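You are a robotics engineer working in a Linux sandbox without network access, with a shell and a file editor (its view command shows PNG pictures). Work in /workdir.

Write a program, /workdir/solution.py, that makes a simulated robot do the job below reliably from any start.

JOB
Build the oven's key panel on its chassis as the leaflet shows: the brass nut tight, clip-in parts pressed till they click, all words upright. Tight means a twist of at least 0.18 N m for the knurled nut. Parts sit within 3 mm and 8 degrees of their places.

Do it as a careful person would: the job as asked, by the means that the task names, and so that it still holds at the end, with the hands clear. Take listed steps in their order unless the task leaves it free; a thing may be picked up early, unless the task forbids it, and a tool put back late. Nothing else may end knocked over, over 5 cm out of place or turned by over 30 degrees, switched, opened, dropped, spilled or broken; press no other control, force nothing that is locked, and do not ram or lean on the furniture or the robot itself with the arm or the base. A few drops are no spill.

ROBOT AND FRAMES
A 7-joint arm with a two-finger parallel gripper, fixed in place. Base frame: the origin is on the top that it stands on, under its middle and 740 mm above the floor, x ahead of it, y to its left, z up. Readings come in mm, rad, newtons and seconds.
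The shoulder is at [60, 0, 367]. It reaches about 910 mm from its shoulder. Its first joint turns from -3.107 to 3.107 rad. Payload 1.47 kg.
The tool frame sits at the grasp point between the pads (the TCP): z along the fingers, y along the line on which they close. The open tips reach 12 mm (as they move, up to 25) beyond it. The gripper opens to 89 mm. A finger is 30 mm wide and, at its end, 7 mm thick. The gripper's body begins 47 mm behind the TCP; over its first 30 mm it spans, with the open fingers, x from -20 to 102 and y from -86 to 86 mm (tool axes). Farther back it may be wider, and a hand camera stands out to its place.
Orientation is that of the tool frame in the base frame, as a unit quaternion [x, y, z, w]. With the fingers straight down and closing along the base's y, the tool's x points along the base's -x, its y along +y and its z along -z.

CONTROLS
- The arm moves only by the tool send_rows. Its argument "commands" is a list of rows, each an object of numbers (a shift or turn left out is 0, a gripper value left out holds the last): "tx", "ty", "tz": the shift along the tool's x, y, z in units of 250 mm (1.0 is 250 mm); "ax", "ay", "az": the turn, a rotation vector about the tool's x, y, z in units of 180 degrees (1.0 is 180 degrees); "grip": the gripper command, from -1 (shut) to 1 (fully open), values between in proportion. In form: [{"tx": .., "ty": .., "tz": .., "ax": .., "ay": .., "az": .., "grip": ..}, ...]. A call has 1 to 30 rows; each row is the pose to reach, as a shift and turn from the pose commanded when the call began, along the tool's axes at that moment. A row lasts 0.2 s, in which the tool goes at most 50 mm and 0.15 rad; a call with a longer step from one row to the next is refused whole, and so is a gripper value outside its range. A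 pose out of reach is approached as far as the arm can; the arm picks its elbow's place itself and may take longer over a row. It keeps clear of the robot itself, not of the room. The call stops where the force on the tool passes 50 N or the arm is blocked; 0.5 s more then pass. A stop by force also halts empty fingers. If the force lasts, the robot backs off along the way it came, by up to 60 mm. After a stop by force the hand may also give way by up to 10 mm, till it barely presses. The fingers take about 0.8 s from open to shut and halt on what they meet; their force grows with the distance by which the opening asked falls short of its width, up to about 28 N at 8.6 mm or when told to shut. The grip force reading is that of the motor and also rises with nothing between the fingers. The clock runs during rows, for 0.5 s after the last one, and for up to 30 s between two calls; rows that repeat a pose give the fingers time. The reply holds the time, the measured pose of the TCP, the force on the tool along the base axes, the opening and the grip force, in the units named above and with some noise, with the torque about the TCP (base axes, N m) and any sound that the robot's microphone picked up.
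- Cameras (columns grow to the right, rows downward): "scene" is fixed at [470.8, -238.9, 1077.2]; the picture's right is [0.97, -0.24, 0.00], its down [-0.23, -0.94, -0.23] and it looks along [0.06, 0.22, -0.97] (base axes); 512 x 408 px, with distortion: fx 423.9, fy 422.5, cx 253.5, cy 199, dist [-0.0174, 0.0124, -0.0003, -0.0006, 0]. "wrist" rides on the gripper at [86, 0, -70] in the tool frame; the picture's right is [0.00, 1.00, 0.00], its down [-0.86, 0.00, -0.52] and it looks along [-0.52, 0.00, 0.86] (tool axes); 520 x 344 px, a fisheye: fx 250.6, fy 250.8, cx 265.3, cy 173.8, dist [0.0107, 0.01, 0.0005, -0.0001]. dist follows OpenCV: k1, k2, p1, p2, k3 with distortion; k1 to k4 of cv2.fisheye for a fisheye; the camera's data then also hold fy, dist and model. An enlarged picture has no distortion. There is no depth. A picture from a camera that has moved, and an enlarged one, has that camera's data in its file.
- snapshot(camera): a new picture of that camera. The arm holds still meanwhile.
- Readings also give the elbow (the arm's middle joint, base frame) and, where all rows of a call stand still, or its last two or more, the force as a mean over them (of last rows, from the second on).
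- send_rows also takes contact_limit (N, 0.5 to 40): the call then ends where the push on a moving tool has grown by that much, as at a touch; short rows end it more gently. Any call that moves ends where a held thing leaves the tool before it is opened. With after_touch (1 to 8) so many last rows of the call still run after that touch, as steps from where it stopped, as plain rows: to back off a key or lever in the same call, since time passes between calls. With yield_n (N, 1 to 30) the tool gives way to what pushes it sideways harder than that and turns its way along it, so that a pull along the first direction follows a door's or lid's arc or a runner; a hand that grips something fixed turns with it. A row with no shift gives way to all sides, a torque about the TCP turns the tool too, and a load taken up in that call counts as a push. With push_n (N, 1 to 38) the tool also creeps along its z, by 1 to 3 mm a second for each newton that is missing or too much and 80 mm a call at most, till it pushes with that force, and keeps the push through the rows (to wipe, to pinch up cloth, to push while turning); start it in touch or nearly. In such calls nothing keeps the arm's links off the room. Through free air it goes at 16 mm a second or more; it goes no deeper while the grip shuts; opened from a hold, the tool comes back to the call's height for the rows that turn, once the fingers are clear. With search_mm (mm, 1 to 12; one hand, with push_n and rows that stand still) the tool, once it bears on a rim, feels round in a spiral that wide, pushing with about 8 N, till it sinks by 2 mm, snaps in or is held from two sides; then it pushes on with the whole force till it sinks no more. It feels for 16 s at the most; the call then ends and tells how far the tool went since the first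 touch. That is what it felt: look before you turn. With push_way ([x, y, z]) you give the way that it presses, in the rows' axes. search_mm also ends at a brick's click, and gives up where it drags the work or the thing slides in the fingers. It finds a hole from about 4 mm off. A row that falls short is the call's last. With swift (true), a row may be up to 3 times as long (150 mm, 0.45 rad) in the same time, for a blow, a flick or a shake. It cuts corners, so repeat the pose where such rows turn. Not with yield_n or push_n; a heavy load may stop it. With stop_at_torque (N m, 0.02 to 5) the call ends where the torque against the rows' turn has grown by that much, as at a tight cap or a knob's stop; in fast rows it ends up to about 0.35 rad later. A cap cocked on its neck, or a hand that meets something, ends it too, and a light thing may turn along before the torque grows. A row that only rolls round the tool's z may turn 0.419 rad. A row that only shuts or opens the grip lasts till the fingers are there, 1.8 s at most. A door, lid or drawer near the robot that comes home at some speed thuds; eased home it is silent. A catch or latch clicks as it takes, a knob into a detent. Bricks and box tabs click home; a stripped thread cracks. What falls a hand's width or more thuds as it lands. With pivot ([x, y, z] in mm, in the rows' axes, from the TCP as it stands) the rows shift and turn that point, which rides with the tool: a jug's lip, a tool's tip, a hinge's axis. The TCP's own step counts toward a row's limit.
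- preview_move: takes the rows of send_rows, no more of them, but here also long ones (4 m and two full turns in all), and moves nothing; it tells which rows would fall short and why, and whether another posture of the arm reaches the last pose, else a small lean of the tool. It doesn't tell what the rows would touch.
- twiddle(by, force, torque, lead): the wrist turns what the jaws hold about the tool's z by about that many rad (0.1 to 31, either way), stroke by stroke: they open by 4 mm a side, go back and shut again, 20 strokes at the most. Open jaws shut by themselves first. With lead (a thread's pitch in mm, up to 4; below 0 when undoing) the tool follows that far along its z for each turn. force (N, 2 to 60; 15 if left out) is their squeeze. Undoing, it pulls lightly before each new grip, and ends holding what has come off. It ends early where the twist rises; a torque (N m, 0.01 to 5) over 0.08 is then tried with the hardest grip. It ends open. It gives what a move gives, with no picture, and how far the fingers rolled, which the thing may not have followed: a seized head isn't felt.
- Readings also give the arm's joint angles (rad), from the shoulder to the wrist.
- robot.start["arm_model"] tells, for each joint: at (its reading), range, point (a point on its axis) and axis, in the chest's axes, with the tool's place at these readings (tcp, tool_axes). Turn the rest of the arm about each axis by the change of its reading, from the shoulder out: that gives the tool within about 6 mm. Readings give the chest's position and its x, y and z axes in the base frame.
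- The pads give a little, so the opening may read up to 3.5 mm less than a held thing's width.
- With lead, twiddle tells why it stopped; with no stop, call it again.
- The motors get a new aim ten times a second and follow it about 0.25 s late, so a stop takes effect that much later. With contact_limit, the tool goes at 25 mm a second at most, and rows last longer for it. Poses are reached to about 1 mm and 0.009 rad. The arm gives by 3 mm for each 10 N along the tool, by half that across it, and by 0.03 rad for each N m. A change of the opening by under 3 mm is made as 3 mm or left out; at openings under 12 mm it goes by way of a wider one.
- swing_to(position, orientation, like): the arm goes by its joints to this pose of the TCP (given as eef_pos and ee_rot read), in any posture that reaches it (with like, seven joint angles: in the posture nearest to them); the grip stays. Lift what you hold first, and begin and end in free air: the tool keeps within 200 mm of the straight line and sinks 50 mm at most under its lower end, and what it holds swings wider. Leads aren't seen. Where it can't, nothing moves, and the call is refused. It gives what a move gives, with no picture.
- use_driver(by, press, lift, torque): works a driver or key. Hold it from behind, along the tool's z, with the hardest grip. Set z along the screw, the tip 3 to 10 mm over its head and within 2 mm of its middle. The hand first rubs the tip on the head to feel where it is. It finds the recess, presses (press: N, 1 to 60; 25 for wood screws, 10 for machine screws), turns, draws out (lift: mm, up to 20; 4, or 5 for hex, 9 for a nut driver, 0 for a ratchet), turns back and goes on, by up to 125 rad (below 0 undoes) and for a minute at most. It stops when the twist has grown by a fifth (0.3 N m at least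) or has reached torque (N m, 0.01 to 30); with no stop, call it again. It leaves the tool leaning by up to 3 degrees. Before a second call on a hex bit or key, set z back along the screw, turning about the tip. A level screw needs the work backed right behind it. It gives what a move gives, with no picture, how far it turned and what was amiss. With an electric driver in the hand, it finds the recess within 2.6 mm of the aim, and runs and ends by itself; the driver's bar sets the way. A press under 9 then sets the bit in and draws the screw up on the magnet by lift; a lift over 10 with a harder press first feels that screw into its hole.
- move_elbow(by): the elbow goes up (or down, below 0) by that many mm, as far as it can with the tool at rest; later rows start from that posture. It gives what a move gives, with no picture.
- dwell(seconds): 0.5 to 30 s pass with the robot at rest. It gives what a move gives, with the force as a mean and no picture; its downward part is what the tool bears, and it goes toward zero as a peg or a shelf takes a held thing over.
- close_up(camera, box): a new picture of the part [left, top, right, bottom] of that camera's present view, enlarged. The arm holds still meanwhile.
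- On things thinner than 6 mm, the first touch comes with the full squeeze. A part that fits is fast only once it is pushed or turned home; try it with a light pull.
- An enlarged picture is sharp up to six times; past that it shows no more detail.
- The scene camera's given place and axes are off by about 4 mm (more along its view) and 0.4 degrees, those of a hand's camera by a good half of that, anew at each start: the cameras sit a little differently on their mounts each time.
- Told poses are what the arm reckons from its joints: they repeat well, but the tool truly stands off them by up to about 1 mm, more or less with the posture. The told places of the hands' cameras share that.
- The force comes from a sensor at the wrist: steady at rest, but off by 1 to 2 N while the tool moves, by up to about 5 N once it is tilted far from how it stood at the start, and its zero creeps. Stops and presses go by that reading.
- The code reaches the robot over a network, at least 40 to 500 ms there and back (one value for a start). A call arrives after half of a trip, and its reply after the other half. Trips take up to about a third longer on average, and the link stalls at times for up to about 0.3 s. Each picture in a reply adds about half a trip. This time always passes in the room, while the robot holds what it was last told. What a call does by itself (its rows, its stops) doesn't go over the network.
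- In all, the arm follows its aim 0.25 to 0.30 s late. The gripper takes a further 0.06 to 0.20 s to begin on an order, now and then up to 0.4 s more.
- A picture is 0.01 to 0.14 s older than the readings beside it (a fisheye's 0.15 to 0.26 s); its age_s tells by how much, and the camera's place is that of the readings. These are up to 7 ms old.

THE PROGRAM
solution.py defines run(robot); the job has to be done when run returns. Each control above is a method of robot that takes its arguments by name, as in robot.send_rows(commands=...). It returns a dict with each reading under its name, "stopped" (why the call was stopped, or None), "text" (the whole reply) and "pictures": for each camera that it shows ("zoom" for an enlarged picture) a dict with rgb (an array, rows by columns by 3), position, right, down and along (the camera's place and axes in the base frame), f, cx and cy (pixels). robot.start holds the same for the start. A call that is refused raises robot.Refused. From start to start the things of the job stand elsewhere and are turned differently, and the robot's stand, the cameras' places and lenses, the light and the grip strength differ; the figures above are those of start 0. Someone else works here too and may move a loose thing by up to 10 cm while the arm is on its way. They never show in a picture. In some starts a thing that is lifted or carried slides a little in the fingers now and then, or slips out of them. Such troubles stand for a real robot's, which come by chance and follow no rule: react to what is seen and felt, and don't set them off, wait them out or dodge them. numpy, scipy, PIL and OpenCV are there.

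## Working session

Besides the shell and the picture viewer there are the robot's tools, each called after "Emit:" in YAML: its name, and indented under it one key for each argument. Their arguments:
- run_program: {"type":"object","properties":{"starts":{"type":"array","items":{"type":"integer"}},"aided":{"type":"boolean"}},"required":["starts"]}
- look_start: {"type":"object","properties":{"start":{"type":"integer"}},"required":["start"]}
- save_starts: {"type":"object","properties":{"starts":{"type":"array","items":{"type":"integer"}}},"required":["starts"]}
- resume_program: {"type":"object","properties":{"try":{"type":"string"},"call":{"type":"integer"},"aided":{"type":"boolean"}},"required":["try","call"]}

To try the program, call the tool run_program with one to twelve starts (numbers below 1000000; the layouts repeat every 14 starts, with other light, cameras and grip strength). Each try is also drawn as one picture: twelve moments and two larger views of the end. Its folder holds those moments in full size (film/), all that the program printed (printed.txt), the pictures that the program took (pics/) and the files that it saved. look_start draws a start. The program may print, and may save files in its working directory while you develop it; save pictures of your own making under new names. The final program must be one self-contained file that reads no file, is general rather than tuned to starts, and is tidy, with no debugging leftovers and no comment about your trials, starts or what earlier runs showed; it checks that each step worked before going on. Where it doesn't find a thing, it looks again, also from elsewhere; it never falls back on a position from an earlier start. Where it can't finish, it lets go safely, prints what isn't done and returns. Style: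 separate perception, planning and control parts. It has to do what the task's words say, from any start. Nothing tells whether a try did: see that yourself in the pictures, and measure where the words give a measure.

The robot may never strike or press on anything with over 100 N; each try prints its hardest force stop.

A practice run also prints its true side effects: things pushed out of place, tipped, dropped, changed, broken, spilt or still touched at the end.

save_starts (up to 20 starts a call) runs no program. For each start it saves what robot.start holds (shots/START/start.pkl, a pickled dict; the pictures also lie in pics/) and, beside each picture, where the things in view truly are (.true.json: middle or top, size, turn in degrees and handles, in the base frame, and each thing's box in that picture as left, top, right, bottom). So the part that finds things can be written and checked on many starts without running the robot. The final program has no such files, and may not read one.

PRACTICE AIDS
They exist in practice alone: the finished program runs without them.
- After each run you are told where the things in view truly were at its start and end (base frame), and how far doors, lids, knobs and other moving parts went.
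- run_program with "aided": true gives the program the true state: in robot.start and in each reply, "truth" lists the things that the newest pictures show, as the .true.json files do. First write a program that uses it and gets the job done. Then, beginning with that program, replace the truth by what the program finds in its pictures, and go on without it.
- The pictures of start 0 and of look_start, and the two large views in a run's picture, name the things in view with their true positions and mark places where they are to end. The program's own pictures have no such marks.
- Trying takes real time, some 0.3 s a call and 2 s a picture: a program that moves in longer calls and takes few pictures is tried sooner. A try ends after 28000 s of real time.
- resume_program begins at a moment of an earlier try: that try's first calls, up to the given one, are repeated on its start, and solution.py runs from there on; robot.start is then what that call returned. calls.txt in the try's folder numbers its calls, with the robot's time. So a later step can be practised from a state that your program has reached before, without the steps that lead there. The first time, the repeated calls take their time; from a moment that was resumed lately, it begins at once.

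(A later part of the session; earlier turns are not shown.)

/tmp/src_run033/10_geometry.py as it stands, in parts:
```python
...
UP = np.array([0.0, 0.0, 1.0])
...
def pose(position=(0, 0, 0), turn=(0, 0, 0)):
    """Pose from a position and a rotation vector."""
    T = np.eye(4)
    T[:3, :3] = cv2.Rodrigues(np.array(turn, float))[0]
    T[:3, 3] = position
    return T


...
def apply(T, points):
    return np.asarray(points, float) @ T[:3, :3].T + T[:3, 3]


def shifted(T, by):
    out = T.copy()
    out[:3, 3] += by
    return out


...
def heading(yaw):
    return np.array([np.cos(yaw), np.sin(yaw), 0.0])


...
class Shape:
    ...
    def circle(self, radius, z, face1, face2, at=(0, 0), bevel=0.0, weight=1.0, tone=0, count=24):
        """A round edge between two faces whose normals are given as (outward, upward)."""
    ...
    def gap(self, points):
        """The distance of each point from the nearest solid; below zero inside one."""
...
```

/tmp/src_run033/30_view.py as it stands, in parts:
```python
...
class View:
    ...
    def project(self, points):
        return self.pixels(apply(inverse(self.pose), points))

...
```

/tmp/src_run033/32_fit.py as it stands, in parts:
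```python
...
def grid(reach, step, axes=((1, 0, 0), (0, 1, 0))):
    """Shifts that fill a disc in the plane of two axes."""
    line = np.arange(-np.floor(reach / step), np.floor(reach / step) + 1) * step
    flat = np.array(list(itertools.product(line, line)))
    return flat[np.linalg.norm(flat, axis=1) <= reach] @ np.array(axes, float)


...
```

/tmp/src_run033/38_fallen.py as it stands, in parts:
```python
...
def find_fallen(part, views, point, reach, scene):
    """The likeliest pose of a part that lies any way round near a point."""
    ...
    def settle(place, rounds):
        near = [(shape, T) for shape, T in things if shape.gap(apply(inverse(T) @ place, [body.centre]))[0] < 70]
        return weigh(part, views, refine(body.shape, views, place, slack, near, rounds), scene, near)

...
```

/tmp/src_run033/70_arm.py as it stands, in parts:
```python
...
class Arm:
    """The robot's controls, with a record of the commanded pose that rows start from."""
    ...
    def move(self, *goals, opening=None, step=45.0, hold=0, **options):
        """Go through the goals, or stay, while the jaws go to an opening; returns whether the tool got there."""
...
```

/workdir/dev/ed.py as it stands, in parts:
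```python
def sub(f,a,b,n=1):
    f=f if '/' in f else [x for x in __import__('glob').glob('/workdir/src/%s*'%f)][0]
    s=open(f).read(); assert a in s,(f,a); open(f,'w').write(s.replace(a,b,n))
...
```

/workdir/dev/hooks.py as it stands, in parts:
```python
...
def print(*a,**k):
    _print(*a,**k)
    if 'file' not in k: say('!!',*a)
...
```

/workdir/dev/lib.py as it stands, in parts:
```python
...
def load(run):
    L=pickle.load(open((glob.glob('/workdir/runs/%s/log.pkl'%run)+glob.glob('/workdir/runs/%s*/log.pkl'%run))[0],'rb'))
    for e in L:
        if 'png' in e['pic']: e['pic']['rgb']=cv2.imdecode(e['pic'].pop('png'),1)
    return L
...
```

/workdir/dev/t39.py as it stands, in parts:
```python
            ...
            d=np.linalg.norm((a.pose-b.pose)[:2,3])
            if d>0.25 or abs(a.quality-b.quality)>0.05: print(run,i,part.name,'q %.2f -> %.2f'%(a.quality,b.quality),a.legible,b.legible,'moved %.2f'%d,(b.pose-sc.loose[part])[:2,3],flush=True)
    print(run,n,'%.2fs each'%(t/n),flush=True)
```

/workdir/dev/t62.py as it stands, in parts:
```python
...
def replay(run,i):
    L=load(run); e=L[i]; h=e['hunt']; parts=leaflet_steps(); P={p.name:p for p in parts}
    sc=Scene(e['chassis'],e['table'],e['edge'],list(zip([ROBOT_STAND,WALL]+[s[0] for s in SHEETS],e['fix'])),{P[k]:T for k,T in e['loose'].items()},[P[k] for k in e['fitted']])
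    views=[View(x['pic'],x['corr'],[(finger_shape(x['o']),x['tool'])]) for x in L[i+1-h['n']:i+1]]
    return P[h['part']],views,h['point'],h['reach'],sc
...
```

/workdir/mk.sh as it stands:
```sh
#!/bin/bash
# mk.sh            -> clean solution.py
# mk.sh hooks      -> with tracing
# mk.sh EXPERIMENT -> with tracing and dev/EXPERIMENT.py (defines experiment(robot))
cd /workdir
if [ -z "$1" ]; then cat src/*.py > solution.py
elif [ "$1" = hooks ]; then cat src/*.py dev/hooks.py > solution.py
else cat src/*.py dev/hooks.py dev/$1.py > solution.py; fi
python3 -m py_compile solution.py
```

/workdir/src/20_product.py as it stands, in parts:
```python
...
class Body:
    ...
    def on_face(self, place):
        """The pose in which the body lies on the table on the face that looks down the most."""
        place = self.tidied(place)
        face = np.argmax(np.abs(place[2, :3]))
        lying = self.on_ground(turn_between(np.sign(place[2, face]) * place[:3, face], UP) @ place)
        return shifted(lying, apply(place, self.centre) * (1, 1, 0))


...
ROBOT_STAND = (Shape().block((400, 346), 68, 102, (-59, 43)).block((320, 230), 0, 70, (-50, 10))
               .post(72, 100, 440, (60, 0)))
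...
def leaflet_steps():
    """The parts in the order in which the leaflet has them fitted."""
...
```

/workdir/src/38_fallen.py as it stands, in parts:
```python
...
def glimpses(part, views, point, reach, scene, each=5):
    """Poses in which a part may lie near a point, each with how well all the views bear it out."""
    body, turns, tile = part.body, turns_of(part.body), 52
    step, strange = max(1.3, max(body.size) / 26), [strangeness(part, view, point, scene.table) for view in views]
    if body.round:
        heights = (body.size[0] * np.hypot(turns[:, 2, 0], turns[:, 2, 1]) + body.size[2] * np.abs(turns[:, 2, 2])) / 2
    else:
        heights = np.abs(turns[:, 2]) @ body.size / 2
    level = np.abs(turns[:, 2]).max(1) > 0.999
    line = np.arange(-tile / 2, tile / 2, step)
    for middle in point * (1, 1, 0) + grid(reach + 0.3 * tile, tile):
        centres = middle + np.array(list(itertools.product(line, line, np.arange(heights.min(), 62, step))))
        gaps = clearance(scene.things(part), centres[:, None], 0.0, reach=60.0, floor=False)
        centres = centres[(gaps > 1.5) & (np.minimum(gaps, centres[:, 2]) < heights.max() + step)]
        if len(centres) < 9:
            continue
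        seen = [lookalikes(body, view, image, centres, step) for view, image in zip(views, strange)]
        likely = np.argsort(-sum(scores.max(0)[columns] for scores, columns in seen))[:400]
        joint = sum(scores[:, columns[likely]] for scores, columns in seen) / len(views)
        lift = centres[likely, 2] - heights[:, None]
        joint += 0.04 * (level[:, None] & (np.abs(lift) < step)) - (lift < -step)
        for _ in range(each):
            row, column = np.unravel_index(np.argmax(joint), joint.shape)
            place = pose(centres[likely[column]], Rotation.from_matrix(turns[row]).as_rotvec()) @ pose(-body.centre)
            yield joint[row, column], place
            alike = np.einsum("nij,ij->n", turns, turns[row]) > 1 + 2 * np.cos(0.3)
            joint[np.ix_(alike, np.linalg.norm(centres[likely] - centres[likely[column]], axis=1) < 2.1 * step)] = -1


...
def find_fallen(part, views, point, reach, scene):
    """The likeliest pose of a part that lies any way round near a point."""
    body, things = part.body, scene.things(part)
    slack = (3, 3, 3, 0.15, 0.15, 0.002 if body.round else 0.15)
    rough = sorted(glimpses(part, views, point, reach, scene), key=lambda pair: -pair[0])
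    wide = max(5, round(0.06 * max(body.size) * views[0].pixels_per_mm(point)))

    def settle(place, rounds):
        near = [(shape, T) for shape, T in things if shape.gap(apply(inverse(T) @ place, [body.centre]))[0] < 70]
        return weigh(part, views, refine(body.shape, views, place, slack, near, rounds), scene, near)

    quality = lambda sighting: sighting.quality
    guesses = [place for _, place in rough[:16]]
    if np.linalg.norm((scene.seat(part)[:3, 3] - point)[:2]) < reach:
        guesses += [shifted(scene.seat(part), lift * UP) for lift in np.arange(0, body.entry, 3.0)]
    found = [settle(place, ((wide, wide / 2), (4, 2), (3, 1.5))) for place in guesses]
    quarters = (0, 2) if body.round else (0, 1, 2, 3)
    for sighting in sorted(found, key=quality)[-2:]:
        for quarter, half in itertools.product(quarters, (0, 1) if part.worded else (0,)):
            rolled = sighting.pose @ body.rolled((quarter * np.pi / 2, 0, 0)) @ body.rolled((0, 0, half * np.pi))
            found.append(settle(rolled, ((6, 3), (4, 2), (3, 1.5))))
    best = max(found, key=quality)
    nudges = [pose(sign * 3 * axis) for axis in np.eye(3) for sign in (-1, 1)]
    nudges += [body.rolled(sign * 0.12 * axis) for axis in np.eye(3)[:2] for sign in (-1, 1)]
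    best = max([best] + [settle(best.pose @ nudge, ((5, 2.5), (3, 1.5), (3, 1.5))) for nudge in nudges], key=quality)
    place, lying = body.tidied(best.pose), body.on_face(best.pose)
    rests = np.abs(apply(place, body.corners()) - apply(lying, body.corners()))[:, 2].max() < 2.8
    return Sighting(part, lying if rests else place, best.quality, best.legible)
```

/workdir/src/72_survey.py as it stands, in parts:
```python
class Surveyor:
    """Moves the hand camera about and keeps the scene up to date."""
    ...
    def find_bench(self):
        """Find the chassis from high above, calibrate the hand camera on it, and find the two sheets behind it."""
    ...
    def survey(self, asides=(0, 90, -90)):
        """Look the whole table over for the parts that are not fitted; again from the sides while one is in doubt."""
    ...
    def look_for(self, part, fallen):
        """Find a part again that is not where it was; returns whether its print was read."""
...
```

```bash
cd /workdir && cat src/74_fit.py
```

```text
class Fitter:
    """Takes one part to its place."""

    NEAR = 27.0     # how far short of a grasp the hand stops for a look
    HOVER = 9.0     # how far above its guides a part is held for a look
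    TRUST = (0.3, 1.0, 0.0)    # in that look: little along the camera's slant, fully across it
    TRIES = 24      # how often a part may be taken, set down or sought
    # Where a part is tried, in mm from its place, while it stands on the rim of its guides.
    SIDESTEPS = ((0, 0), (1.3, 0), (-1.3, 0), (0, 1.1), (0, -1.1), (2.6, 0), (-2.6, 0), (0, 2.4), (0, -2.4))

    def __init__(self, arm, surveyor):
        self.arm, self.surveyor, self.scene, self.planner = arm, surveyor, surveyor.scene, surveyor.planner
        self.grasp = None        # of the part in the hand
        self.as_taken = None     # its place and a view of it as the jaws shut
        self.doubt = None        # "moved", "fallen" or "blocked", where the part has to be looked into
        self.read = False        # its print was read when it was last looked for
        self.tight = False       # the nut has taken its torque
        self.failed = []         # tool poses of the grasps that were tried on it in vain
        self.pops = arm.pops     # those that have been seen to
        self.spare = 0.8         # the least room that the fingers must have round it

    def persist(self, part, step, tries):
        """Repeat a step, starting over after a setback, till it says that it is done; returns whether it did."""
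        for _ in range(tries):
            try:
                if step(self, part):
                    return True
            except Setback as setback:
                print(f"{part.name}: {setback}")
                if self.grasp and not self.holds():
                    self.release(part, self.arm.tool @ inverse(self.grasp.hold), "fallen")
                self.withdraw(part)
        if self.holds():
            self.give_up(part)
        return False

    def fit(self, part):
        if not self.persist(part, Fitter.advance, self.TRIES):
            raise Impasse(f"the {part.name} could not be fitted")
        if not self.persist(part, Fitter.secure, 4):
            raise Impasse(f"a clip at the {part.name} does not hold")

    def advance(self, part):
        """Do the next thing that a part needs; returns whether it is fitted."""
        if self.grasp:
            self.set_down(part)
        elif self.doubt == "blocked":
            self.make_room(part)
        elif self.doubt or part not in self.scene.loose:
            self.look_for(part)
        elif self.scene.in_guides(part) and (part.joint != "thread" or self.tight):
            self.finish(part)
        elif self.take(part) and self.grasp.direct:
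            self.insert(part, self.line_up(part))
        return part in self.scene.fitted

    def put_aside(self, part):
        """Do the next thing that takes a part to a free spot; returns whether it is there."""
        if self.doubt:
            self.look_for(part)
        elif self.grasp or self.take(part):
            self.set_down(part)
            return True
        return False

    def look_for(self, part):
        self.read, self.doubt = self.surveyor.look_for(part, self.doubt in ("fallen", "blocked")), None

    def make_room(self, part):
        """Where a part can't be got at: see what stands round it now and move that aside, or do with less room."""
        scene, place = self.scene, self.scene.loose[part]
        self.surveyor.survey()
        scene.loose[part], self.doubt = place, "fallen"
        for other in scene.neighbours(part, 35):
            if Fitter(self.arm, self.surveyor).persist(other, Fitter.put_aside, 4):
                return
        self.spare = max(self.spare - 0.65, -0.5)

    def holds(self):
        return self.grasp is not None and self.grasp.widths[0] - 4 < self.arm.opening < self.grasp.widths[1] + 1.5

    def check_hold(self):
        if not self.holds():
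            raise Setback("it slipped out of the fingers")

    def release(self, part, place, doubt=None):
        """Note that a part is out of the hand, and about where."""
        self.grasp, self.scene.loose[part], self.doubt, self.read = None, place, doubt, False

    def withdraw(self, part):
        """Take a low hand straight up, or back along the fingers where that has more room."""
        arm, things = self.arm, self.scene.things(part)
        if arm.tool[2, 3] < 125:
            ways = (shifted(arm.aim, STANDOFF * UP), backed(arm.aim, STANDOFF))
            arm.move(max(ways, key=lambda tool: self.planner.hand_room(tool, arm.opening, things, (0,))), step=20)

    def give_up(self, part):
        """Free the hand: on a free spot if it can, or else on what is under it."""
        try:
            self.set_down(part)
        except Setback:
            self.arm.feel(shifted(self.arm.aim, (12 - self.arm.tool[2, 3]) * UP))
            self.arm.move(opening=min(self.arm.opening + RELEASE, FULL_OPENING))

    def sight(self, part):
        """A close look at a part that stands on the table; where it is another of its build, the two trade places."""
        scene, guess = self.scene, self.scene.loose[part]
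        view = self.arm.look(apply(guess, part.body.corners(14)))
        kin = [part] + [other for other in self.surveyor.wanted if other.body is part.body and other is not part]
        sighting = sight_standing(kin, view, guess, scene.table, scene.things(part))
        if sighting.quality < 0.3:
            self.doubt = "moved"
            raise Setback("it is not where it was seen")
        if not (sighting.legible or self.read):
            self.doubt = "fallen"
            raise Setback("its print can't be read")
        if sighting.part is not part:
            scene.loose[part] = scene.loose.get(sighting.part, guess)
        scene.loose[sighting.part] = sighting.pose
        return sighting.part is part

    def take(self, part):
        """Pick a part up; returns False where a close look shows that it has to be reached in another way."""
        arm, biases = self.arm, [(tool, 6.0) for tool in self.failed]
        grasp = planned = self.planner.grasp(part, arm.joints, biases, self.spare)
        if planned is None:
            self.doubt = "blocked"
            raise Setback("no way to take it was found")
        self.failed.append(planned.tool)
        if planned.opening < arm.opening - 3:
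            arm.move(opening=planned.opening)
        self.surveyor.travel(planned.joints)
        arm.move(backed(planned.tool, self.NEAR), opening=planned.opening, hold=2)
        if stands(planned.place):
            biases.append((planned.tool, -4.0))
            grasp = self.sight(part) and self.planner.grasp(part, arm.joints, biases, self.spare)
        taken = bool(grasp) and angle_between(planned.tool, grasp.tool) < 0.3
        if taken:
            self.close_on(part, grasp)
        else:
            arm.move(backed(planned.tool, STANDOFF), step=25)
        self.failed.pop()
        return taken

    def close_on(self, part, grasp):
        """Go the last stretch to a grasp, shut the jaws and lift the part a little."""
        arm = self.arm
        if arm.move(backed(grasp.tool, self.NEAR - 2), grasp.tool, opening=grasp.opening, step=5, contact_limit=5):
            arm.move(opening=0)
            self.grasp = grasp
        if not self.holds():
            arm.move(opening=grasp.opening)
            doubts = ("blocked", None if stands(grasp.place) else "fallen", "fallen")
            self.release(part, grasp.place, doubts[len(self.failed) % 3])
            raise Setback("the jaws did not get it")
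        del self.scene.loose[part]
        if stands(grasp.place):
            grasp.hold = settled(inverse(grasp.place) @ arm.tool)
        if grasp.direct:
            place = arm.tool @ inverse(grasp.hold)
            self.as_taken = (place, arm.look(apply(place, part.body.corners(8))))
        arm.move(shifted(arm.aim, 15 * UP), step=8)
        self.check_hold()

    def carry(self, part, goal):
        """Take the held part to a pose: low, so that it would not fall far, or failing that by a swing."""
        arm, hold = self.arm, self.grasp.hold
        for _ in range(2):
            path = self.planner.carry(part, self.grasp, arm.joints, arm.aim @ inverse(hold), goal)
            arrived = path is not None and arm.move(path[0], *path[:-1], path[-2], path[-1], hold=2)
            if path is not None and not self.holds():
                stop = np.argmin(np.linalg.norm(path[:, :3, 3] - arm.tool[:3, 3], axis=1))
                self.release(part, path[max(stop - 2, 0)] @ inverse(hold), "fallen")
            self.check_hold()
            if arrived:
                return
            self.withdraw(part)
            self.check_hold()
        self.surveyor.approach(backed(goal @ hold, -CARRY_HEIGHT), part, hold)
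        arm.move(goal @ hold, step=20, hold=2)
        self.check_hold()

    def set_down(self, part):
        """Put the held part on a free spot of the table, upright or a quarter turn nearer to that."""
        arm, grasp, blocked = self.arm, self.grasp, []
        while True:
            spot = self.planner.rest_spot(part, grasp, arm.joints, arm.aim @ inverse(grasp.hold), blocked)
            if spot is None:
                raise Setback("no free spot was found to set it down")
            let_go, lying = (spot @ place for place in grasp.landing)
            self.carry(part, shifted(let_go, CARRY_HEIGHT * UP))
            arm.feel(shifted(let_go @ grasp.hold, -8 * UP))
            self.check_hold()
            if self.height(let_go) < 13:
                arm.move(opening=grasp.parting)
                self.release(part, lying, None if stands(grasp.place) else "fallen")
                arm.move(backed(arm.aim, STANDOFF), step=25)
                return
            blocked.append(spot[:3, 3])
            arm.move(shifted(arm.aim, 15 * UP))

    def line_up(self, part):
        """Hold a part over its place, see that it sits in the fingers as it did, and return where its home is."""
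        arm, scene, seat = self.arm, self.scene, self.scene.seat(part)
        self.carry(part, shifted(seat, (part.body.entry + self.HOVER) * UP))
        held = arm.tool @ inverse(self.grasp.hold)
        view = arm.look(np.r_[apply(held, part.body.corners(8)), apply(seat, part.body.corners(22))])
        if has_slid(part.body, *self.as_taken, view):
            raise Setback("it slid in the fingers")
        fit = refine(scene.assembly(), [view], scene.chassis, (0.7, 0.7, 0.1, 0.001, 0.001, 0.001),
                     [(part.body.solid, held)])
        offset = (inverse(seat) @ fit.pose @ inverse(scene.chassis) @ seat)[:3, 3]
        return seat @ pose(np.clip(offset * self.TRUST, -1.0, 1.0))

    def height(self, home):
        """How far the held part is above its home, if it has not slid."""
        return (self.arm.tool @ inverse(self.grasp.hold))[2, 3] - home[2, 3]

    def enter(self, part, home):
        """Lower the held part into its guides with a light push."""
        arm, body = self.arm, part.body
        for x, y in self.SIDESTEPS:
            tool = home @ flat_pose(x, y) @ self.grasp.hold
            arm.move(shifted(tool, (body.entry + 4) * UP), step=5)
            arm.feel(shifted(tool, -3 * UP))
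            for _ in range(16):
                before = self.height(home)
                self.check_hold()
                arm.press(7)
                if self.height(home) < body.guided or "snap" in arm.heard:
                    return
                if before - self.height(home) < 0.5:
                    break
            arm.press(0)
        raise Setback("it did not go into its guides")

    def click(self, forces):
        """Press harder step by step; returns whether the clip was heard."""
        for force in forces:
            if "snap" not in self.arm.heard:
                self.arm.press(force)
        return "snap" in self.arm.heard

    def let_go(self, part, home):
        arm, tool = self.arm, home @ self.grasp.hold
        arm.press(2)
        arm.move(opening=self.grasp.widths[0] + RELEASE)
        self.release(part, home, "fallen")
        arm.move(shifted(arm.aim, 10 * UP), shifted(tool, 45 * UP), step=15, hold=1)

    def prodding(self, part):
        """The tool pose with the shut finger tips on a part that is home."""
        height, turn = part.body.prod
        frame = self.scene.chassis @ flat_pose(*part.seat, turn)
        return frame @ outward(frame) @ tool_pose((0, 0, height + tip_reach(0)), 0.0)

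    def prod(self, part):
        """Press a part that stands in its guides with the shut finger tips, till it clicks or is felt to be home."""
        arm, tool = self.arm, self.prodding(part)
        arm.heard.clear()
        arm.move(shifted(tool, 45 * UP), shifted(tool, 16 * UP), opening=0, step=12)
        arm.feel(shifted(tool, -4 * UP))
        arm.press(15)
        clicked = self.click((27, 38, 38))
        arm.press(4)
        level = arm.tool[2, 3] - tool[2, 3]
        arm.move(shifted(tool, 45 * UP), step=15)
        if not clicked and abs(level) > 1.8:
            raise Setback("it did not click")

    def screw(self, part, home):
        """Run the nut down its thread and tighten it."""
        arm, tool = self.arm, home @ self.grasp.hold
        for _ in range(3):
            if arm.force[2] < 3.5:
                arm.press(7)
        start = self.height(home)
        arm.press(2)
        if start < 3:
            self.grasp.hold, self.grasp.landing = part.body.flip @ self.grasp.hold, (part.body.flip, part.body.flip)
            raise Setback("it does not take the thread this way up")
        turned, tight = 0.0, False
        for _ in range(6):
            reply = arm.call("twiddle", by=19.0, force=15, torque=NUT_TORQUE, lead=THREAD_PITCH)
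            turned += reply["fingers rolled"]
            arm.aim, tight = arm.tool, "torque" in (reply["stopped"] or "")
            height = start - THREAD_PITCH * turned / (2 * np.pi)
            if tight:
                break
            arm.move(tool_pose(tool[:3, 3] + (max(height, 0) + 0.5) * UP, yaw_of(arm.tool)))
        if tight and height > 2.5:
            arm.call("twiddle", by=-min(turned + 7, 31), force=40, lead=-THREAD_PITCH)
            arm.aim = arm.tool
            raise Setback("it bound on the thread")
        self.release(part, home, "fallen")
        arm.move(shifted(arm.aim, 45 * UP), step=15, hold=1)
        if not tight:
            raise Setback("it did not come tight")
        self.tight = True

    def insert(self, part, home):
        self.arm.heard.clear()
        self.enter(part, home)
        if part.joint == "thread":
            self.screw(part, home)
        else:
            clicked = part.joint == "rest" or self.click((14, 19, 23, 23))
            self.let_go(part, home)
            if not clicked:
                self.prod(part)
        self.confirm(part)

    def confirm(self, part):
        """See that a part that was let go is on its place."""
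        scene, seat = self.scene, self.scene.seat(part)
        view = self.arm.look(apply(seat, part.body.corners(16)))
        fit = refine(part.body.shape, [view], seat, (0.7, 0.7, 0.3, 0.005, 0.005, 0.01), scene.things(part))
        if fit.score < 0.36 or np.linalg.norm((fit.pose - seat)[:3, 3]) > 2.5:
            raise Setback("it is not seen on its place")
        scene.mark_fitted(part)
        self.arm.move(shifted(self.arm.aim, 30 * UP))

    def finish(self, part):
        """Make sure of a part that was found in its guides."""
        if part.joint == "clip":
            self.doubt = "fallen"
            self.surveyor.approach(self.prodding(part))
            self.prod(part)
            self.withdraw(part)
        self.scene.mark_fitted(part)

    def secure(self, part):
        """Where a clip came open, press the part and those round it home again; returns whether all is shut."""
        pops = self.arm.pops
        for other in self.scene.fitted * (pops > self.pops):
            tool, near = self.prodding(other), np.linalg.norm(np.subtract(other.seat, part.seat)) < 45
            if near and other.joint == "clip" and self.planner.hand_room(tool, 0, self.scene.things(other), (0,)) > 0:
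                self.surveyor.approach(tool)
                self.prod(other)
        self.pops = pops
        return self.arm.pops == pops


def run(robot):
    arm = Arm(robot)
    surveyor = Surveyor(arm, leaflet_steps())
    try:
        surveyor.find_bench()
        surveyor.survey()
        for part in surveyor.wanted:
            Fitter(arm, surveyor).fit(part)
    except (Setback, Impasse) as reason:
        print(f"Stopped: {reason}")
    arm.move(shifted(arm.aim, max(200 - arm.tool[2, 3], 5) * UP))
    left = [part.name for part in surveyor.wanted]
    print("Not done: " + ", ".join(left) if left else "The key panel is built.")
```

```bash
cd /workdir && cat dev/t62.py && cat dev/e14.py && cat dev/hooks.py && cat dev/ed.py
```

```text
import sys; A=sys.argv[1:]; sys.argv=['x']
exec(open('/workdir/dev/t25.py').read().split("if __name__")[0])
def replay(run,i):
    L=load(run); e=L[i]; h=e['hunt']; parts=leaflet_steps(); P={p.name:p for p in parts}
    sc=Scene(e['chassis'],e['table'],e['edge'],list(zip([ROBOT_STAND,WALL]+[s[0] for s in SHEETS],e['fix'])),{P[k]:T for k,T in e['loose'].items()},[P[k] for k in e['fitted']])
    views=[View(x['pic'],x['corr'],[(finger_shape(x['o']),x['tool'])]) for x in L[i+1-h['n']:i+1]]
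    return P[h['part']],views,h['point'],h['reach'],sc
if A:
  for i in map(int,A[1:]):
    part,views,point,reach,sc=replay(A[0],i); print(i,part.name,point,reach)
    rough=sorted(glimpses(part,views,point,reach,sc),key=lambda p:-p[0])
    for s,T in rough[:22]: print('  %.2f'%s,apply(T,part.body.centre),T[2,:3],'%.0f'%np.degrees(yaw_of(T)))
    r=find_fallen(part,views,point,reach,sc); print(r.quality,apply(r.pose,part.body.centre),r.pose[2,:3])

FORCE=[None]; SPOT=[None]
_grasps=Planner.grasps; _rest=Planner.rest_spot
def _forced(self,part,place):
    for g in _grasps(self,part,place):
        if FORCE[0] is None or sys._getframe(1).f_code.co_name!='grasp' or FORCE[0](g): yield g
Planner.grasps=_forced
Planner.rest_spot=lambda self,*a: SPOT[0] if SPOT[0] is not None else _rest(self,*a)
twist_of=lambda g: abs(np.degrees(wrap(np.arctan2(g.hold[1,1],g.hold[0,1]),np.pi/2)))
pitch_of=lambda g: np.degrees(np.arcsin(g.hold[2,0]))
before(Fitter,'close_on',lambda f,part,g: say('  twist %.0f pitch %.0f'%(twist_of(g),pitch_of(g)),g.widths,'at',g.place[:3,3]))
def forced_take(f,part,tests):
    for test in tests:
        FORCE[0]=test
        if f.planner.grasp(part,f.arm.joints) is None: continue
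        for _ in range(3):
            if f.take(part): FORCE[0]=None; return True
    FORCE[0]=None
def far_spot(f,part,rng):
    sc,g=f.scene,f.grasp; base=f.arm.kinematics.points[0]*(1,1,0); off=np.radians(rng.choice([0,12,-12,20,-20,28,-28])); n=0
    for r in (838,832,826,818):
        for az in sorted(np.arange(-0.4,0.4,0.03),key=abs):
            spot=flat_pose(*(base+r*heading(az)),az+off-yaw_of(g.hold))
            if sc.from_edge(spot[:3,3])<70 or clearance(sc.things(part),apply(spot,part.body.skin())[None],0.0,50.0,floor=False)[0]<20: continue
            if f.planner.reachable([shifted(spot@g.hold,-3*UP)])[1][0]<0 or f.planner.hand_room(spot@g.hold,g.parting,sc.things(part))<3: continue
            n+=1
            if n<4 and f.planner.carry(part,g,f.arm.joints,f.arm.aim@inverse(g.hold),shifted(spot,30*UP),1) is None: continue
            say('FAR',part.name,r,az,np.degrees(off)); return spot
def experiment(robot):
    arm=Arm(robot); sv=Surveyor(arm,leaflet_steps()); sv.find_bench(); sv.survey()
    rng=np.random.default_rng(int(abs(sv.scene.chassis[0,3]*1000))%9973)
    for part in sv.wanted:
        f=Fitter(arm,sv); CUR.update(fitter=f,part=part); b=part.body; say('== trial',part.name)
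        try:
            if part.name not in('white cap','purple cap','orange cap','yellow cap','right spring','STOP key'):
                tests=[lambda g:abs(pitch_of(g)-45)<1 and twist_of(g)<1 and g.widths[0]==g.widths[1]]
                if b.web and rng.random()<0.7: tests=[lambda g:g.widths[0]==b.web[0] and pitch_of(g)<55]+tests
                if forced_take(f,part,tests):
                    SPOT[0]=far_spot(f,part,rng); f.set_down(part)
        except Setback as e:
            say('!! TRIAL',part.name,e)
            if f.grasp and not f.holds(): f.release(part,arm.tool@inverse(f.grasp.hold),'fallen')
            f.withdraw(part)
        FORCE[0]=SPOT[0]=None; f.failed=[]
        try: f.fit(part)
        except Impasse as e:
            print('IMPASSE',e); f.grasp=None; f.withdraw(part); sv.parts=[p for p in sv.parts if p is not part]
    arm.move(shifted(arm.aim,100*UP))

# ---- dev hooks ----
import pickle,time,sys,functools
np.set_printoptions(precision=2,suppress=True,linewidth=200)
_tr=open('trace.txt','w')
def say(*a): print(*a,file=_tr,flush=True)
_print=print
def print(*a,**k):
    _print(*a,**k)
    if 'file' not in k: say('!!',*a)
LOG=[]; VERB=[True]; NCALL=[0]; START=[None]; CUR={}
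_SKIP=('time','eef_pos','ee_rot','wrist_force','ft_torque','opening','grasp_force','joint angles','elbow','chest position','chest axes',"joints allow a turn about the tool's z of",'mean force','truth')
def _where():
    f=sys._getframe(2); names=[]; part=None
    while f:
        n=f.f_code.co_name
        if n not in('call','_logged','move','look','w','advance','searches','<module>','run','build','fit','_run','<genexpr>','leg') and f.f_globals is globals():
            names.append(n)
            if part is None and isinstance(f.f_locals.get('part'),Part) and n not in('<listcomp>',): part=f.f_locals['part']
        f=f.f_back
    return '/'.join(names[:2][::-1]),part
_call=Arm.call
def _logged(self,control,**a):
    NCALL[0]+=1; tag,part=_where()
    try: r=_call(self,control,**a)
    except Setback as e:
        say('%3d REFUSED %s %s'%(NCALL[0],tag,e)); raise
    if r.get('pictures'):
        p=list(r['pictures'].values())[0]
        LOG.append(dict(n=NCALL[0],pic=p,tool=self.tool,o=self.opening,truth=r.get('truth'),corr=self.correction.copy(),tag=tag+' '+(part.name if part else '')))
        if 'scene' in CUR and CUR['scene']: s=CUR['scene']; LOG[-1].update(chassis=s.chassis,loose={p.name:T for p,T in s.loose.items()},fitted=[p.name for p in s.fitted],table=s.table,edge=s.edge,fix=[T for _,T in s.fixtures])
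        say('%3d %s #%d %s'%(NCALL[0],control,len(LOG)-1,LOG[-1]['tag']))
    elif 'eef_pos' in r:
        extra=[l[:200] for l in r['text'].split('\n') if l.split(':')[0] not in _SKIP and 'changed by as much as was asked' not in l]
        say('%3d %-9s %s t=%.1f p=%s F=%s T=%s o=%.1f g=%.0f %s%s'%(NCALL[0],control,tag,r['time'],r['eef_pos'],r['wrist_force'],r['ft_torque'],r['opening'],r['grasp_force'],'STOP ' if r['stopped'] else '',extra or ''))
    return r
Arm.call=_logged
def after(owner,name,note):
    f=getattr(owner,name) if owner else globals()[name]
    @functools.wraps(f)
    def w(*a,**k):
        r=f(*a,**k); note(r,*a); return r
    setattr(owner,name,w) if owner else globals().__setitem__(name,w)
def before(owner,name,note):
    f=getattr(owner,name)
    @functools.wraps(f)
    def w(*a,**k):
        note(*a); return f(*a,**k)
    setattr(owner,name,w)
def _caller(): 
    f=sys._getframe(3)
    return f.f_code.co_name,f.f_locals
after(None,'sight_standing',lambda r,kin,view,guess,*a: say('  sight',kin[0].name,'' if r.part is kin[0] else 'IS '+r.part.name,'q %.2f'%r.quality,r.legible,r.pose[:2,3]-guess[:2,3],'%.1f'%np.degrees(wrap(yaw_of(r.pose)-yaw_of(guess))),'at',r.pose[:3,3]))
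after(None,'has_slid',lambda r,*a: r and say('  SLID'))
def _refined(r,shape,views,guess,*a):
    name,loc=_caller()
    if name=='line_up': say('  base %.2f %.2f'%(r.score,r.seen),(r.pose@inverse(guess)@loc['seat']-loc['seat'])[:3,3])
    if name in('confirm','is_home'): say('  done %.2f %.2f'%(r.score,r.seen),(r.pose-guess)[:3,3],np.degrees(turn_of(inverse(guess)@r.pose)))
after(None,'refine',_refined)
before(Fitter,'close_on',lambda f,part,g: say('grasp',part.name,'direct',g.direct,'cost %.1f'%g.cost,'open',g.opening,g.joints))
def _pressed(r,arm,force=None):
    f=CUR.get('fitter')
    if f and f.grasp and 'part' in CUR: say('  >> %s'%('press %d'%force if np.ndim(force)==0 else 'touch'),(arm.tool@inverse(f.grasp.hold))[:3,3]-f.scene.seat(CUR['part'])[:3,3],arm.force,arm.heard)
after(Arm,'press',_pressed); after(Arm,'feel',_pressed)
def _fit(f,part):
    CUR.update(fitter=f,part=part); s=f.scene; k=len(s.fitted)
    pickle.dump(dict(chassis=s.chassis,table=s.table,fix=[T for _,T in s.fixtures],loose={p.name:T for p,T in s.loose.items()},fitted=[p.name for p in s.fitted],corr=f.arm.correction,start=START[0],n=NCALL[0]),open('state%d.pkl'%k,'wb')); say('== state',k,part.name,'call',NCALL[0])
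before(Fitter,'fit',_fit)
def _bench(r,sv): CUR['scene']=sv.scene; say('corr',sv.arm.correction[:3,3],np.degrees(turn_of(sv.arm.correction)),'chassis',sv.scene.chassis[:3,3],np.degrees(turn_of(sv.scene.chassis)))
after(Surveyor,'find_bench',_bench)
after(Surveyor,'survey',lambda r,sv,*a: say('survey: missing',[p.name for p in sv.parts if p not in sv.scene.loose and p not in sv.scene.fitted]))
after(Surveyor,'look_for',lambda r,sv,part,*a: say('look_for',part.name,sv.scene.loose[part][:3,3],'up',sv.scene.loose[part][2,:3],r))
def _hunted(r,part,views,point,reach,scene):
    LOG[-1].update(hunt=dict(part=part.name,n=len(views),point=point,reach=reach,pose=r.pose,q=r.quality))
    say('  hunt',part.name,len(views),'at',point,'q %.2f'%r.quality,r.legible,'centre',apply(r.pose,part.body.centre),'up',r.pose[2,:3])
after(None,'find_fallen',_hunted)
after(Planner,'carry',lambda r,pl,part,g,j,s,goal,*a: _caller()[0] in('rest_spot','far_spot') or say('  carry',None if r is None else (len(r),'%.0f mm'%np.linalg.norm(np.diff(r[:,:2,3],axis=0),axis=1).sum(),'top %.0f'%(r@inverse(g.hold))[:,2,3].max()),j))
def dump():
    for e in LOG:
        p=e['pic']
        if 'rgb' in p: e['pic']=dict({k:v for k,v in p.items() if k!='rgb'},png=cv2.imencode('.png',np.asarray(p['rgb']))[1])
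    pickle.dump(LOG,open('log.pkl','wb'))
def restore(robot,path):
    parts=leaflet_steps(); P={p.name:p for p in parts}
    d=pickle.load(open(path,'rb')); now=robot.start; robot.start=d['start']; START[0]=d['start']; arm=Arm(robot); arm.reading=now; arm.aim=arm.tool; arm.correction=d['corr']; NCALL[0]=d['n']
    sv=Surveyor(arm,parts); sv.scene=Scene(d['chassis'],d['table'],-224.0,list(zip([ROBOT_STAND,WALL]+[s[0] for s in SHEETS],d['fix'])),{P[k]:T for k,T in d['loose'].items()},[P[k] for k in d['fitted']]); sv.planner=Planner(arm.kinematics,sv.scene); CUR['scene']=sv.scene
    return arm,sv,P
_run=run
def run(robot):
    START[0]=dict(robot.start)
    try: experiment(robot) if 'experiment' in globals() else _run(robot)
    finally: dump()
def sub(f,a,b,n=1):
    f=f if '/' in f else [x for x in __import__('glob').glob('/workdir/src/%s*'%f)][0]
    s=open(f).read(); assert a in s,(f,a); open(f,'w').write(s.replace(a,b,n))
def between(f,a,b,new):
    f=f if '/' in f else [x for x in __import__('glob').glob('/workdir/src/%s*'%f)][0]
    s=open(f).read(); i=s.index(a); j=s.index(b,i) if b else len(s); open(f,'w').write(s[:i]+new+s[j:])
```

```bash
cd /workdir && export OMP_NUM_THREADS=1 && cp -r src /tmp/src_pre_final && python3 - <<'E'
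exec(open('dev/ed.py').read())
sub('38','grid(reach + 0.3 * tile, tile)','grid(reach + 0.5 * tile, tile)')
E
time python3 dev/t62.py 033_start103 50 53 55 2>&1 | awk '/^  /{n++; if(n<=4)print; next}{n=0; print}'
```

```text
50 key frame [276.1  -88.01  18.  ] 86.4
  0.34 [ 186.72 -114.01   12.38] [ 0.  0. -1.] -123
  0.33 [ 186.72 -114.01   12.38] [-0.  0. -1.] 65
  0.31 [ 193.49 -114.01   19.15] [ 0.18  0.18 -0.97] -114
  0.30 [ 208.25 -114.01   29.31] [0. 1. 0.] -115
0.7960710634878233 [ 185.25 -116.23    9.  ] [-0.  0.  1.]
53 key frame [ 209.72 -111.67   18.  ] 51.4
  0.55 [ 187.11 -110.59   12.38] [-0. -0. -1.] -115
  0.54 [ 187.11 -113.97   19.15] [ 0.18  0.18 -0.97] 66
  0.54 [ 183.72 -110.59   19.15] [-0.18  0.18 -0.97] -116
  0.54 [ 190.49 -110.59   25.92] [-0.    0.26 -0.97] 65
0.5169971605386884 [ 185.87 -113.38   18.04] [-0.03 -0.01 -1.  ]
55 key frame [ 185.7  -113.59   18.  ] 86.4
  0.59 [ 211.7  -136.21   29.31] [ 0.    0.5  -0.87] 57
  0.58 [ 211.7  -139.59   19.15] [ 0.    0.5  -0.87] 57
  0.55 [ 211.7  -136.21    9.  ] [-0.  0. -1.] 57
  0.55 [ 211.7  -136.21    9.  ] [ 0.  0. -1.] -123
0.824724938477772 [ 211.24 -136.8     9.  ] [ 0. -0.  1.]
real	0m31.588s
user	0m30.957s
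sys	0m0.616s
```

```bash
cd /workdir && export OMP_NUM_THREADS=1 && grep -n "hunt\|look_for\|!!" runs/033_start103/trace.txt | head -30; cat > dev/t63.py <<'E'
import sys; sys.argv=['x']
exec(open('/workdir/dev/t62.py').read())
ims=[]
for i in (50,53,55):
    part,views,point,reach,sc=replay('033_start103',i)
    row=[]
    for v in views:
        im=np.ascontiguousarray(v.rgb.astype(np.uint8)[...,::-1])
        for p,c in (((185.25,-116.23,18),(0,0,255)),((211.24,-136.8,18),(0,255,0))):
            cv2.circle(im,tuple(int(x) for x in v.project(np.array(p,float))),5,c,-1)
        row.append(cv2.resize(im,(300,300)))
    row+= [np.zeros((300,300,3),np.uint8)]*(4-len(row))
    ims.append(np.hstack(row))
cv2.imwrite('v/a.png',np.vstack(ims))
E
python3 dev/t63.py
```

```text
298:!! key frame: it is not where it was seen
300:211 send_rows look_for/look_for t=492.1 p=[280.3, -82.3, 127.1] F=[-1.3, -0.1, -0.5] T=[-0.02, -0.17, 0.03] o=88.8 g=0 
303:214 close_up #47 look_for/hunt key frame
306:217 close_up #48 look_for/hunt key frame
309:220 close_up #49 look_for/hunt key frame
312:223 close_up #50 look_for/hunt key frame
313:  hunt key frame 4 at [276.1  -88.01  18.  ] q 0.36 True centre [ 209.72 -111.67   44.  ] up [ 1. -0.  0.]
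316:226 close_up #51 hunt/hunt key frame
319:229 close_up #52 hunt/hunt key frame
322:232 close_up #53 hunt/hunt key frame
323:  hunt key frame 3 at [ 209.72 -111.67   18.  ] q 0.52 True centre [ 185.87 -113.38   18.04] up [-0.03 -0.01 -1.  ]
324:look_for key frame [ 185.7  -113.59   27.04] up [-0.03 -0.01 -1.  ] True
332:!! key frame: the jaws did not get it
334:240 send_rows look_for/look_for t=557.8 p=[206.7, -70.3, 116.5] F=[-3.5, 2.3, -1.5] T=[-0.37, -0.21, 0.53] o=88.8 g=0 
338:244 close_up #54 look_for/hunt key frame
341:247 close_up #55 look_for/hunt key frame
342:  hunt key frame 2 at [ 185.7  -113.59   18.  ] q 0.82 True centre [ 211.24 -136.8     9.  ] up [ 0. -0.  1.]
343:look_for key frame [ 211.24 -136.8     0.  ] up [ 0. -0.  1.] True
772:!! The key panel is built.
```

View /workdir/v/a.png

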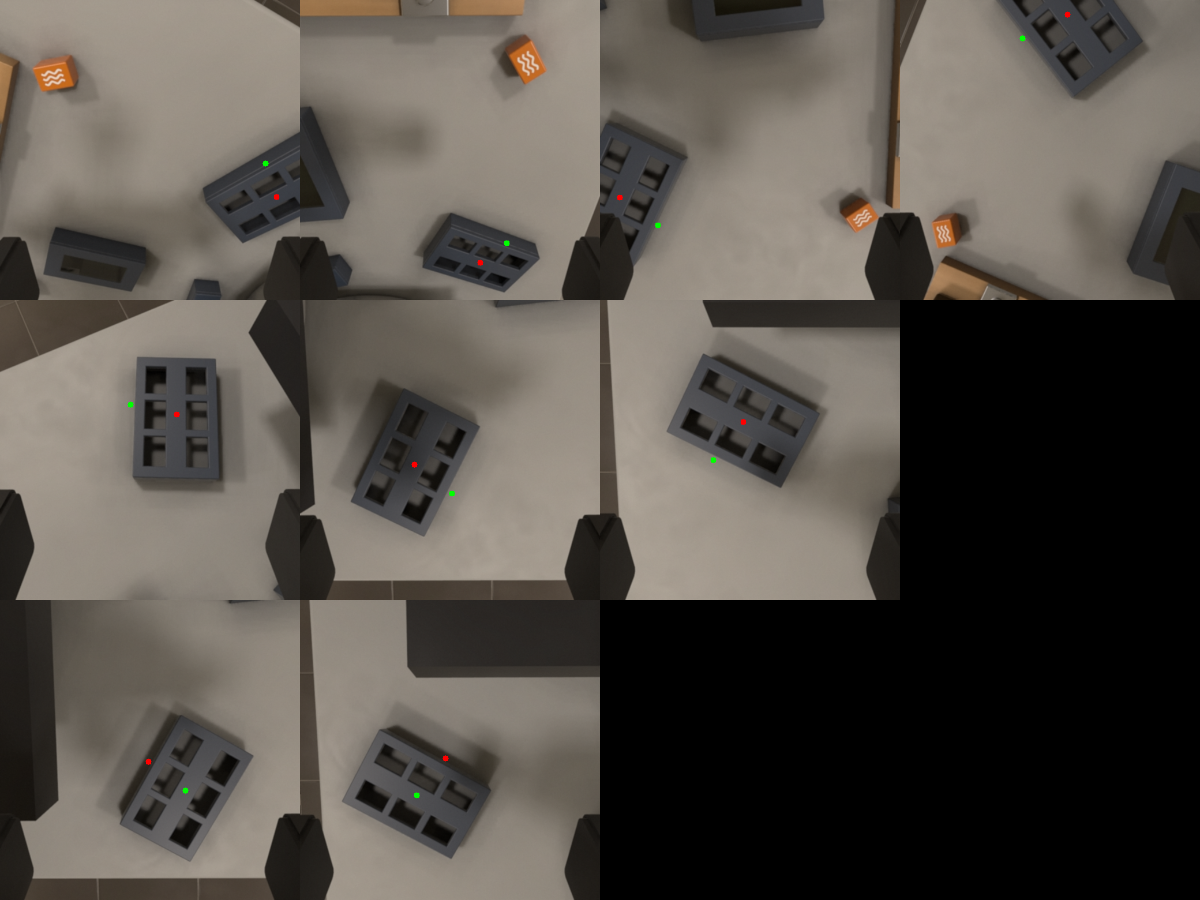

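```bash
cd /workdir && export OMP_NUM_THREADS=1 && python3 - <<'E'
exec(open('dev/ed.py').read())
sub('38','''            found.append(settle(rolled, ((6, 3), (4, 2), (3, 1.5))))
''','''            found += [settle(place, ((6, 3), (4, 2), (3, 1.5))) for place in (rolled, body.on_face(rolled))]
''')
E
time python3 dev/t62.py 033_start103 50 53 55 2>&1 | grep -v '^  '; grep -c "^  hunt" runs/03*/trace.txt runs/029*/trace.txt | grep -v ':0'
```

```text
50 key frame [276.1  -88.01  18.  ] 86.4
0.7960108079613765 [ 185.26 -116.23    9.  ] [0. 0. 1.]
53 key frame [ 209.72 -111.67   18.  ] 51.4
0.8230927065530671 [ 185.39 -116.66    9.  ] [ 0. -0.  1.]
55 key frame [ 185.7  -113.59   18.  ] 86.4
0.824724938477772 [ 211.24 -136.8     9.  ] [ 0. -0.  1.]
runs/030_start14/trace.txt:2
runs/030_start25/trace.txt:1
runs/032_start25/trace.txt:1
runs/033_start100/trace.txt:3
runs/033_start103/trace.txt:3
runs/033_start104/trace.txt:1
runs/033_start93/trace.txt:6
runs/033_start95/trace.txt:6
runs/029_start1/trace.txt:1
runs/029_start3/trace.txt:20
runs/029_start4/trace.txt:9
runs/029_start52/trace.txt:1
runs/029_start9/trace.txt:5
real	0m42.146s
user	0m39.414s
sys	0m0.673s
```

```bash
cd /workdir && export OMP_NUM_THREADS=1 && cat > dev/t64.py <<'E'
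import sys; RUNS=sys.argv[1:]; sys.argv=['x']
exec(open('/workdir/dev/t62.py').read())
for run in RUNS:
    L=load(run)
    for i,e in enumerate(L):
        if 'hunt' not in e: continue
        h=e['hunt']; part,views,point,reach,sc=replay(run,i)
        r=find_fallen(part,views,point,reach,sc)
        d=np.linalg.norm(apply(r.pose,part.body.centre)-apply(h['pose'],part.body.centre))
        print(run,i,part.name,'q %.2f -> %.2f'%(h['q'],r.quality),'d %.1f'%d,'up %.2f -> %.2f'%(h['pose'][2,2],r.pose[2,2]),'' if d<1.5 and abs(h['pose'][2,2]-r.pose[2,2])<0.1 else '<<<',flush=True)
E
(python3 dev/t64.py 029_start3 029_start1 029_start52 030_start14 030_start25 032_start25 > /tmp/a1.txt 2>&1 &) ; python3 dev/t64.py 029_start4 029_start9 033_start100 033_start104 033_start93 033_start95 > /tmp/a2.txt 2>&1; sleep 20; cat /tmp/a1.txt /tmp/a2.txt
```

```text
029_start3 19 beeper q 0.63 -> 0.63 d 0.0 up 0.00 -> 0.00 
029_start3 23 beeper q 0.46 -> 0.46 d 0.0 up 0.30 -> 0.30 
029_start3 43 beeper q 0.12 -> 0.12 d 0.0 up -0.28 -> -0.28 
029_start3 47 beeper q 0.37 -> 0.37 d 0.0 up -0.07 -> -0.07 
029_start3 51 beeper q 0.42 -> 0.42 d 0.0 up 0.27 -> 0.27 
029_start3 55 beeper q 0.13 -> 0.13 d 0.0 up -0.48 -> -0.48 
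029_start3 59 beeper q 0.31 -> 0.31 d 0.0 up 0.56 -> 0.56 
029_start3 63 beeper q 0.28 -> 0.38 d 67.8 up 0.64 -> 0.00 <<<
029_start3 67 beeper q 0.24 -> 0.24 d 0.0 up 0.60 -> 0.60 
029_start3 71 beeper q 0.07 -> 0.07 d 0.0 up -0.01 -> -0.01 
029_start3 75 beeper q 0.29 -> 0.29 d 0.0 up 0.71 -> 0.71 
029_start3 79 beeper q 0.30 -> 0.30 d 0.0 up 0.65 -> 0.65 
029_start3 83 beeper q 0.36 -> 0.36 d 0.0 up -0.00 -> -0.00 
029_start3 87 beeper q 0.44 -> 0.44 d 0.0 up 0.29 -> 0.29 
029_start3 91 beeper q 0.52 -> 0.52 d 0.0 up -0.02 -> -0.02 
029_start3 95 beeper q 0.48 -> 0.48 d 0.0 up 0.28 -> 0.28 
029_start3 99 beeper q 0.60 -> 0.61 d 0.0 up -1.00 -> -1.00 
029_start3 103 beeper q 0.83 -> 0.83 d 0.0 up 0.00 -> 0.00 
029_start3 107 beeper q 0.83 -> 0.83 d 0.0 up 1.00 -> 1.00 
029_start3 116 switch board q 0.93 -> 0.93 d 0.0 up 1.00 -> 1.00 
029_start1 39 display board q 1.02 -> 1.02 d 0.0 up 1.00 -> 1.00 
029_start52 86 yellow cap q 0.97 -> 0.97 d 0.0 up 1.00 -> 1.00 
030_start14 37 scale ring q 0.69 -> 0.69 d 0.0 up 1.00 -> 1.00 
030_start14 41 scale ring q 0.74 -> 0.74 d 0.0 up 1.00 -> 1.00 
030_start25 92 white cap q 0.95 -> 0.95 d 0.0 up 1.00 -> 1.00 
032_start25 86 white cap q 0.93 -> 0.93 d 0.0 up 1.00 -> 1.00 
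029_start4 30 switch board q 0.87 -> 0.87 d 0.0 up 0.96 -> 0.96 
029_start4 34 switch board q 0.92 -> 0.92 d 0.0 up 1.00 -> 1.00 
029_start4 69 knurled nut q 0.81 -> 0.81 d 0.0 up 1.00 -> 1.00 
029_start4 73 knurled nut q 0.79 -> 0.81 d 0.0 up 1.00 -> 1.00 
029_start4 80 knurled nut q 0.69 -> 0.69 d 0.0 up 0.00 -> 0.00 
029_start4 84 knurled nut q 0.81 -> 0.82 d 0.0 up 1.00 -> 1.00 
029_start4 145 START key q 0.92 -> 0.92 d 0.0 up 1.00 -> 1.00 
029_start4 166 OPEN key q 1.04 -> 1.04 d 0.0 up 0.97 -> 0.97 
029_start4 170 OPEN key q 1.11 -> 1.11 d 0.0 up 1.00 -> 1.00 
029_start9 62 right spring q 0.88 -> 0.88 d 0.0 up 1.00 -> 1.00 
029_start9 66 right spring q 0.80 -> 0.80 d 0.0 up 1.00 -> 1.00 
029_start9 97 orange cap q 0.71 -> 0.71 d 0.0 up -1.00 -> -1.00 
029_start9 101 orange cap q 0.89 -> 0.89 d 0.0 up -0.00 -> -0.00 
029_start9 105 orange cap q 0.94 -> 0.94 d 0.0 up 1.00 -> 1.00 
033_start100 29 display board q 0.98 -> 0.98 d 0.0 up 1.00 -> 1.00 
033_start100 52 right spring q 0.91 -> 0.91 d 0.0 up 1.00 -> 1.00 
033_start100 112 timer knob q 0.75 -> 0.77 d 0.0 up 1.00 -> 1.00 
033_start104 75 purple cap q 0.96 -> 0.96 d 0.0 up 1.00 -> 1.00 
033_start93 48 knurled nut q 0.80 -> 0.80 d 0.0 up 1.00 -> 1.00 
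033_start93 88 black cap q 1.05 -> 1.05 d 0.0 up 1.00 -> 1.00 
033_start93 99 START key q 0.77 -> 0.77 d 0.0 up -1.00 -> -1.00 
033_start93 103 START key q 0.76 -> 0.76 d 0.0 up -1.00 -> -1.00 
033_start93 107 START key q 0.98 -> 0.98 d 0.0 up 0.00 -> 0.00 
033_start93 111 START key q 1.01 -> 1.01 d 0.0 up 1.00 -> 1.00 
033_start95 49 right spring q 0.87 -> 0.87 d 0.0 up 1.00 -> 1.00 
033_start95 53 right spring q 0.83 -> 0.83 d 0.0 up 1.00 -> 1.00 
033_start95 59 right spring q 0.80 -> 0.80 d 0.0 up 1.00 -> 1.00 
033_start95 68 knurled nut q 0.82 -> 0.82 d 0.0 up 1.00 -> 1.00 
033_start95 106 white cap q 0.94 -> 0.94 d 0.1 up 1.00 -> 1.00 
033_start95 133 OPEN key q 1.03 -> 1.03 d 0.0 up 1.00 -> 1.00 
```

```bash
cd /workdir && cat > dev/e16.py <<'E'

def experiment(robot):
    arm=Arm(robot); sv=Surveyor(arm,leaflet_steps()); sv.find_bench(); sv.survey()
    L=sv.scene.loose
    near=sorted(L,key=lambda p: ROBOT_STAND.gap(L[p][None,:3,3])[0]); far=sorted(L,key=lambda p:-np.linalg.norm(L[p][:2,3]-(60,0)))
    rng=np.random.default_rng(int(abs(sv.scene.chassis[0,3]*1000))%9973)
    for part,fallen in ((near[0],True),(near[1],True),(far[0],True),(near[0],False),(far[0],False)):
        was=sv.scene.loose[part].copy(); n=NCALL[0]
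        sv.scene.loose[part]=shifted(was,(45 if fallen else 85)*heading(rng.uniform(0,6.28)))
        try:
            sv.look_for(part,fallen); now=sv.scene.loose[part]
            print('CHECK',part.name,fallen,was[:2,3].round(),'d',(now-was)[:3,3].round(1),'up %.2f'%now[2,2],'calls',NCALL[0]-n)
        except (Setback,Impasse) as e: print('FAIL',part.name,e)
        sv.scene.loose[part]=was
    arm.move(shifted(arm.aim,60*UP))
E
./mk.sh e16
```

```text
(no output)
```

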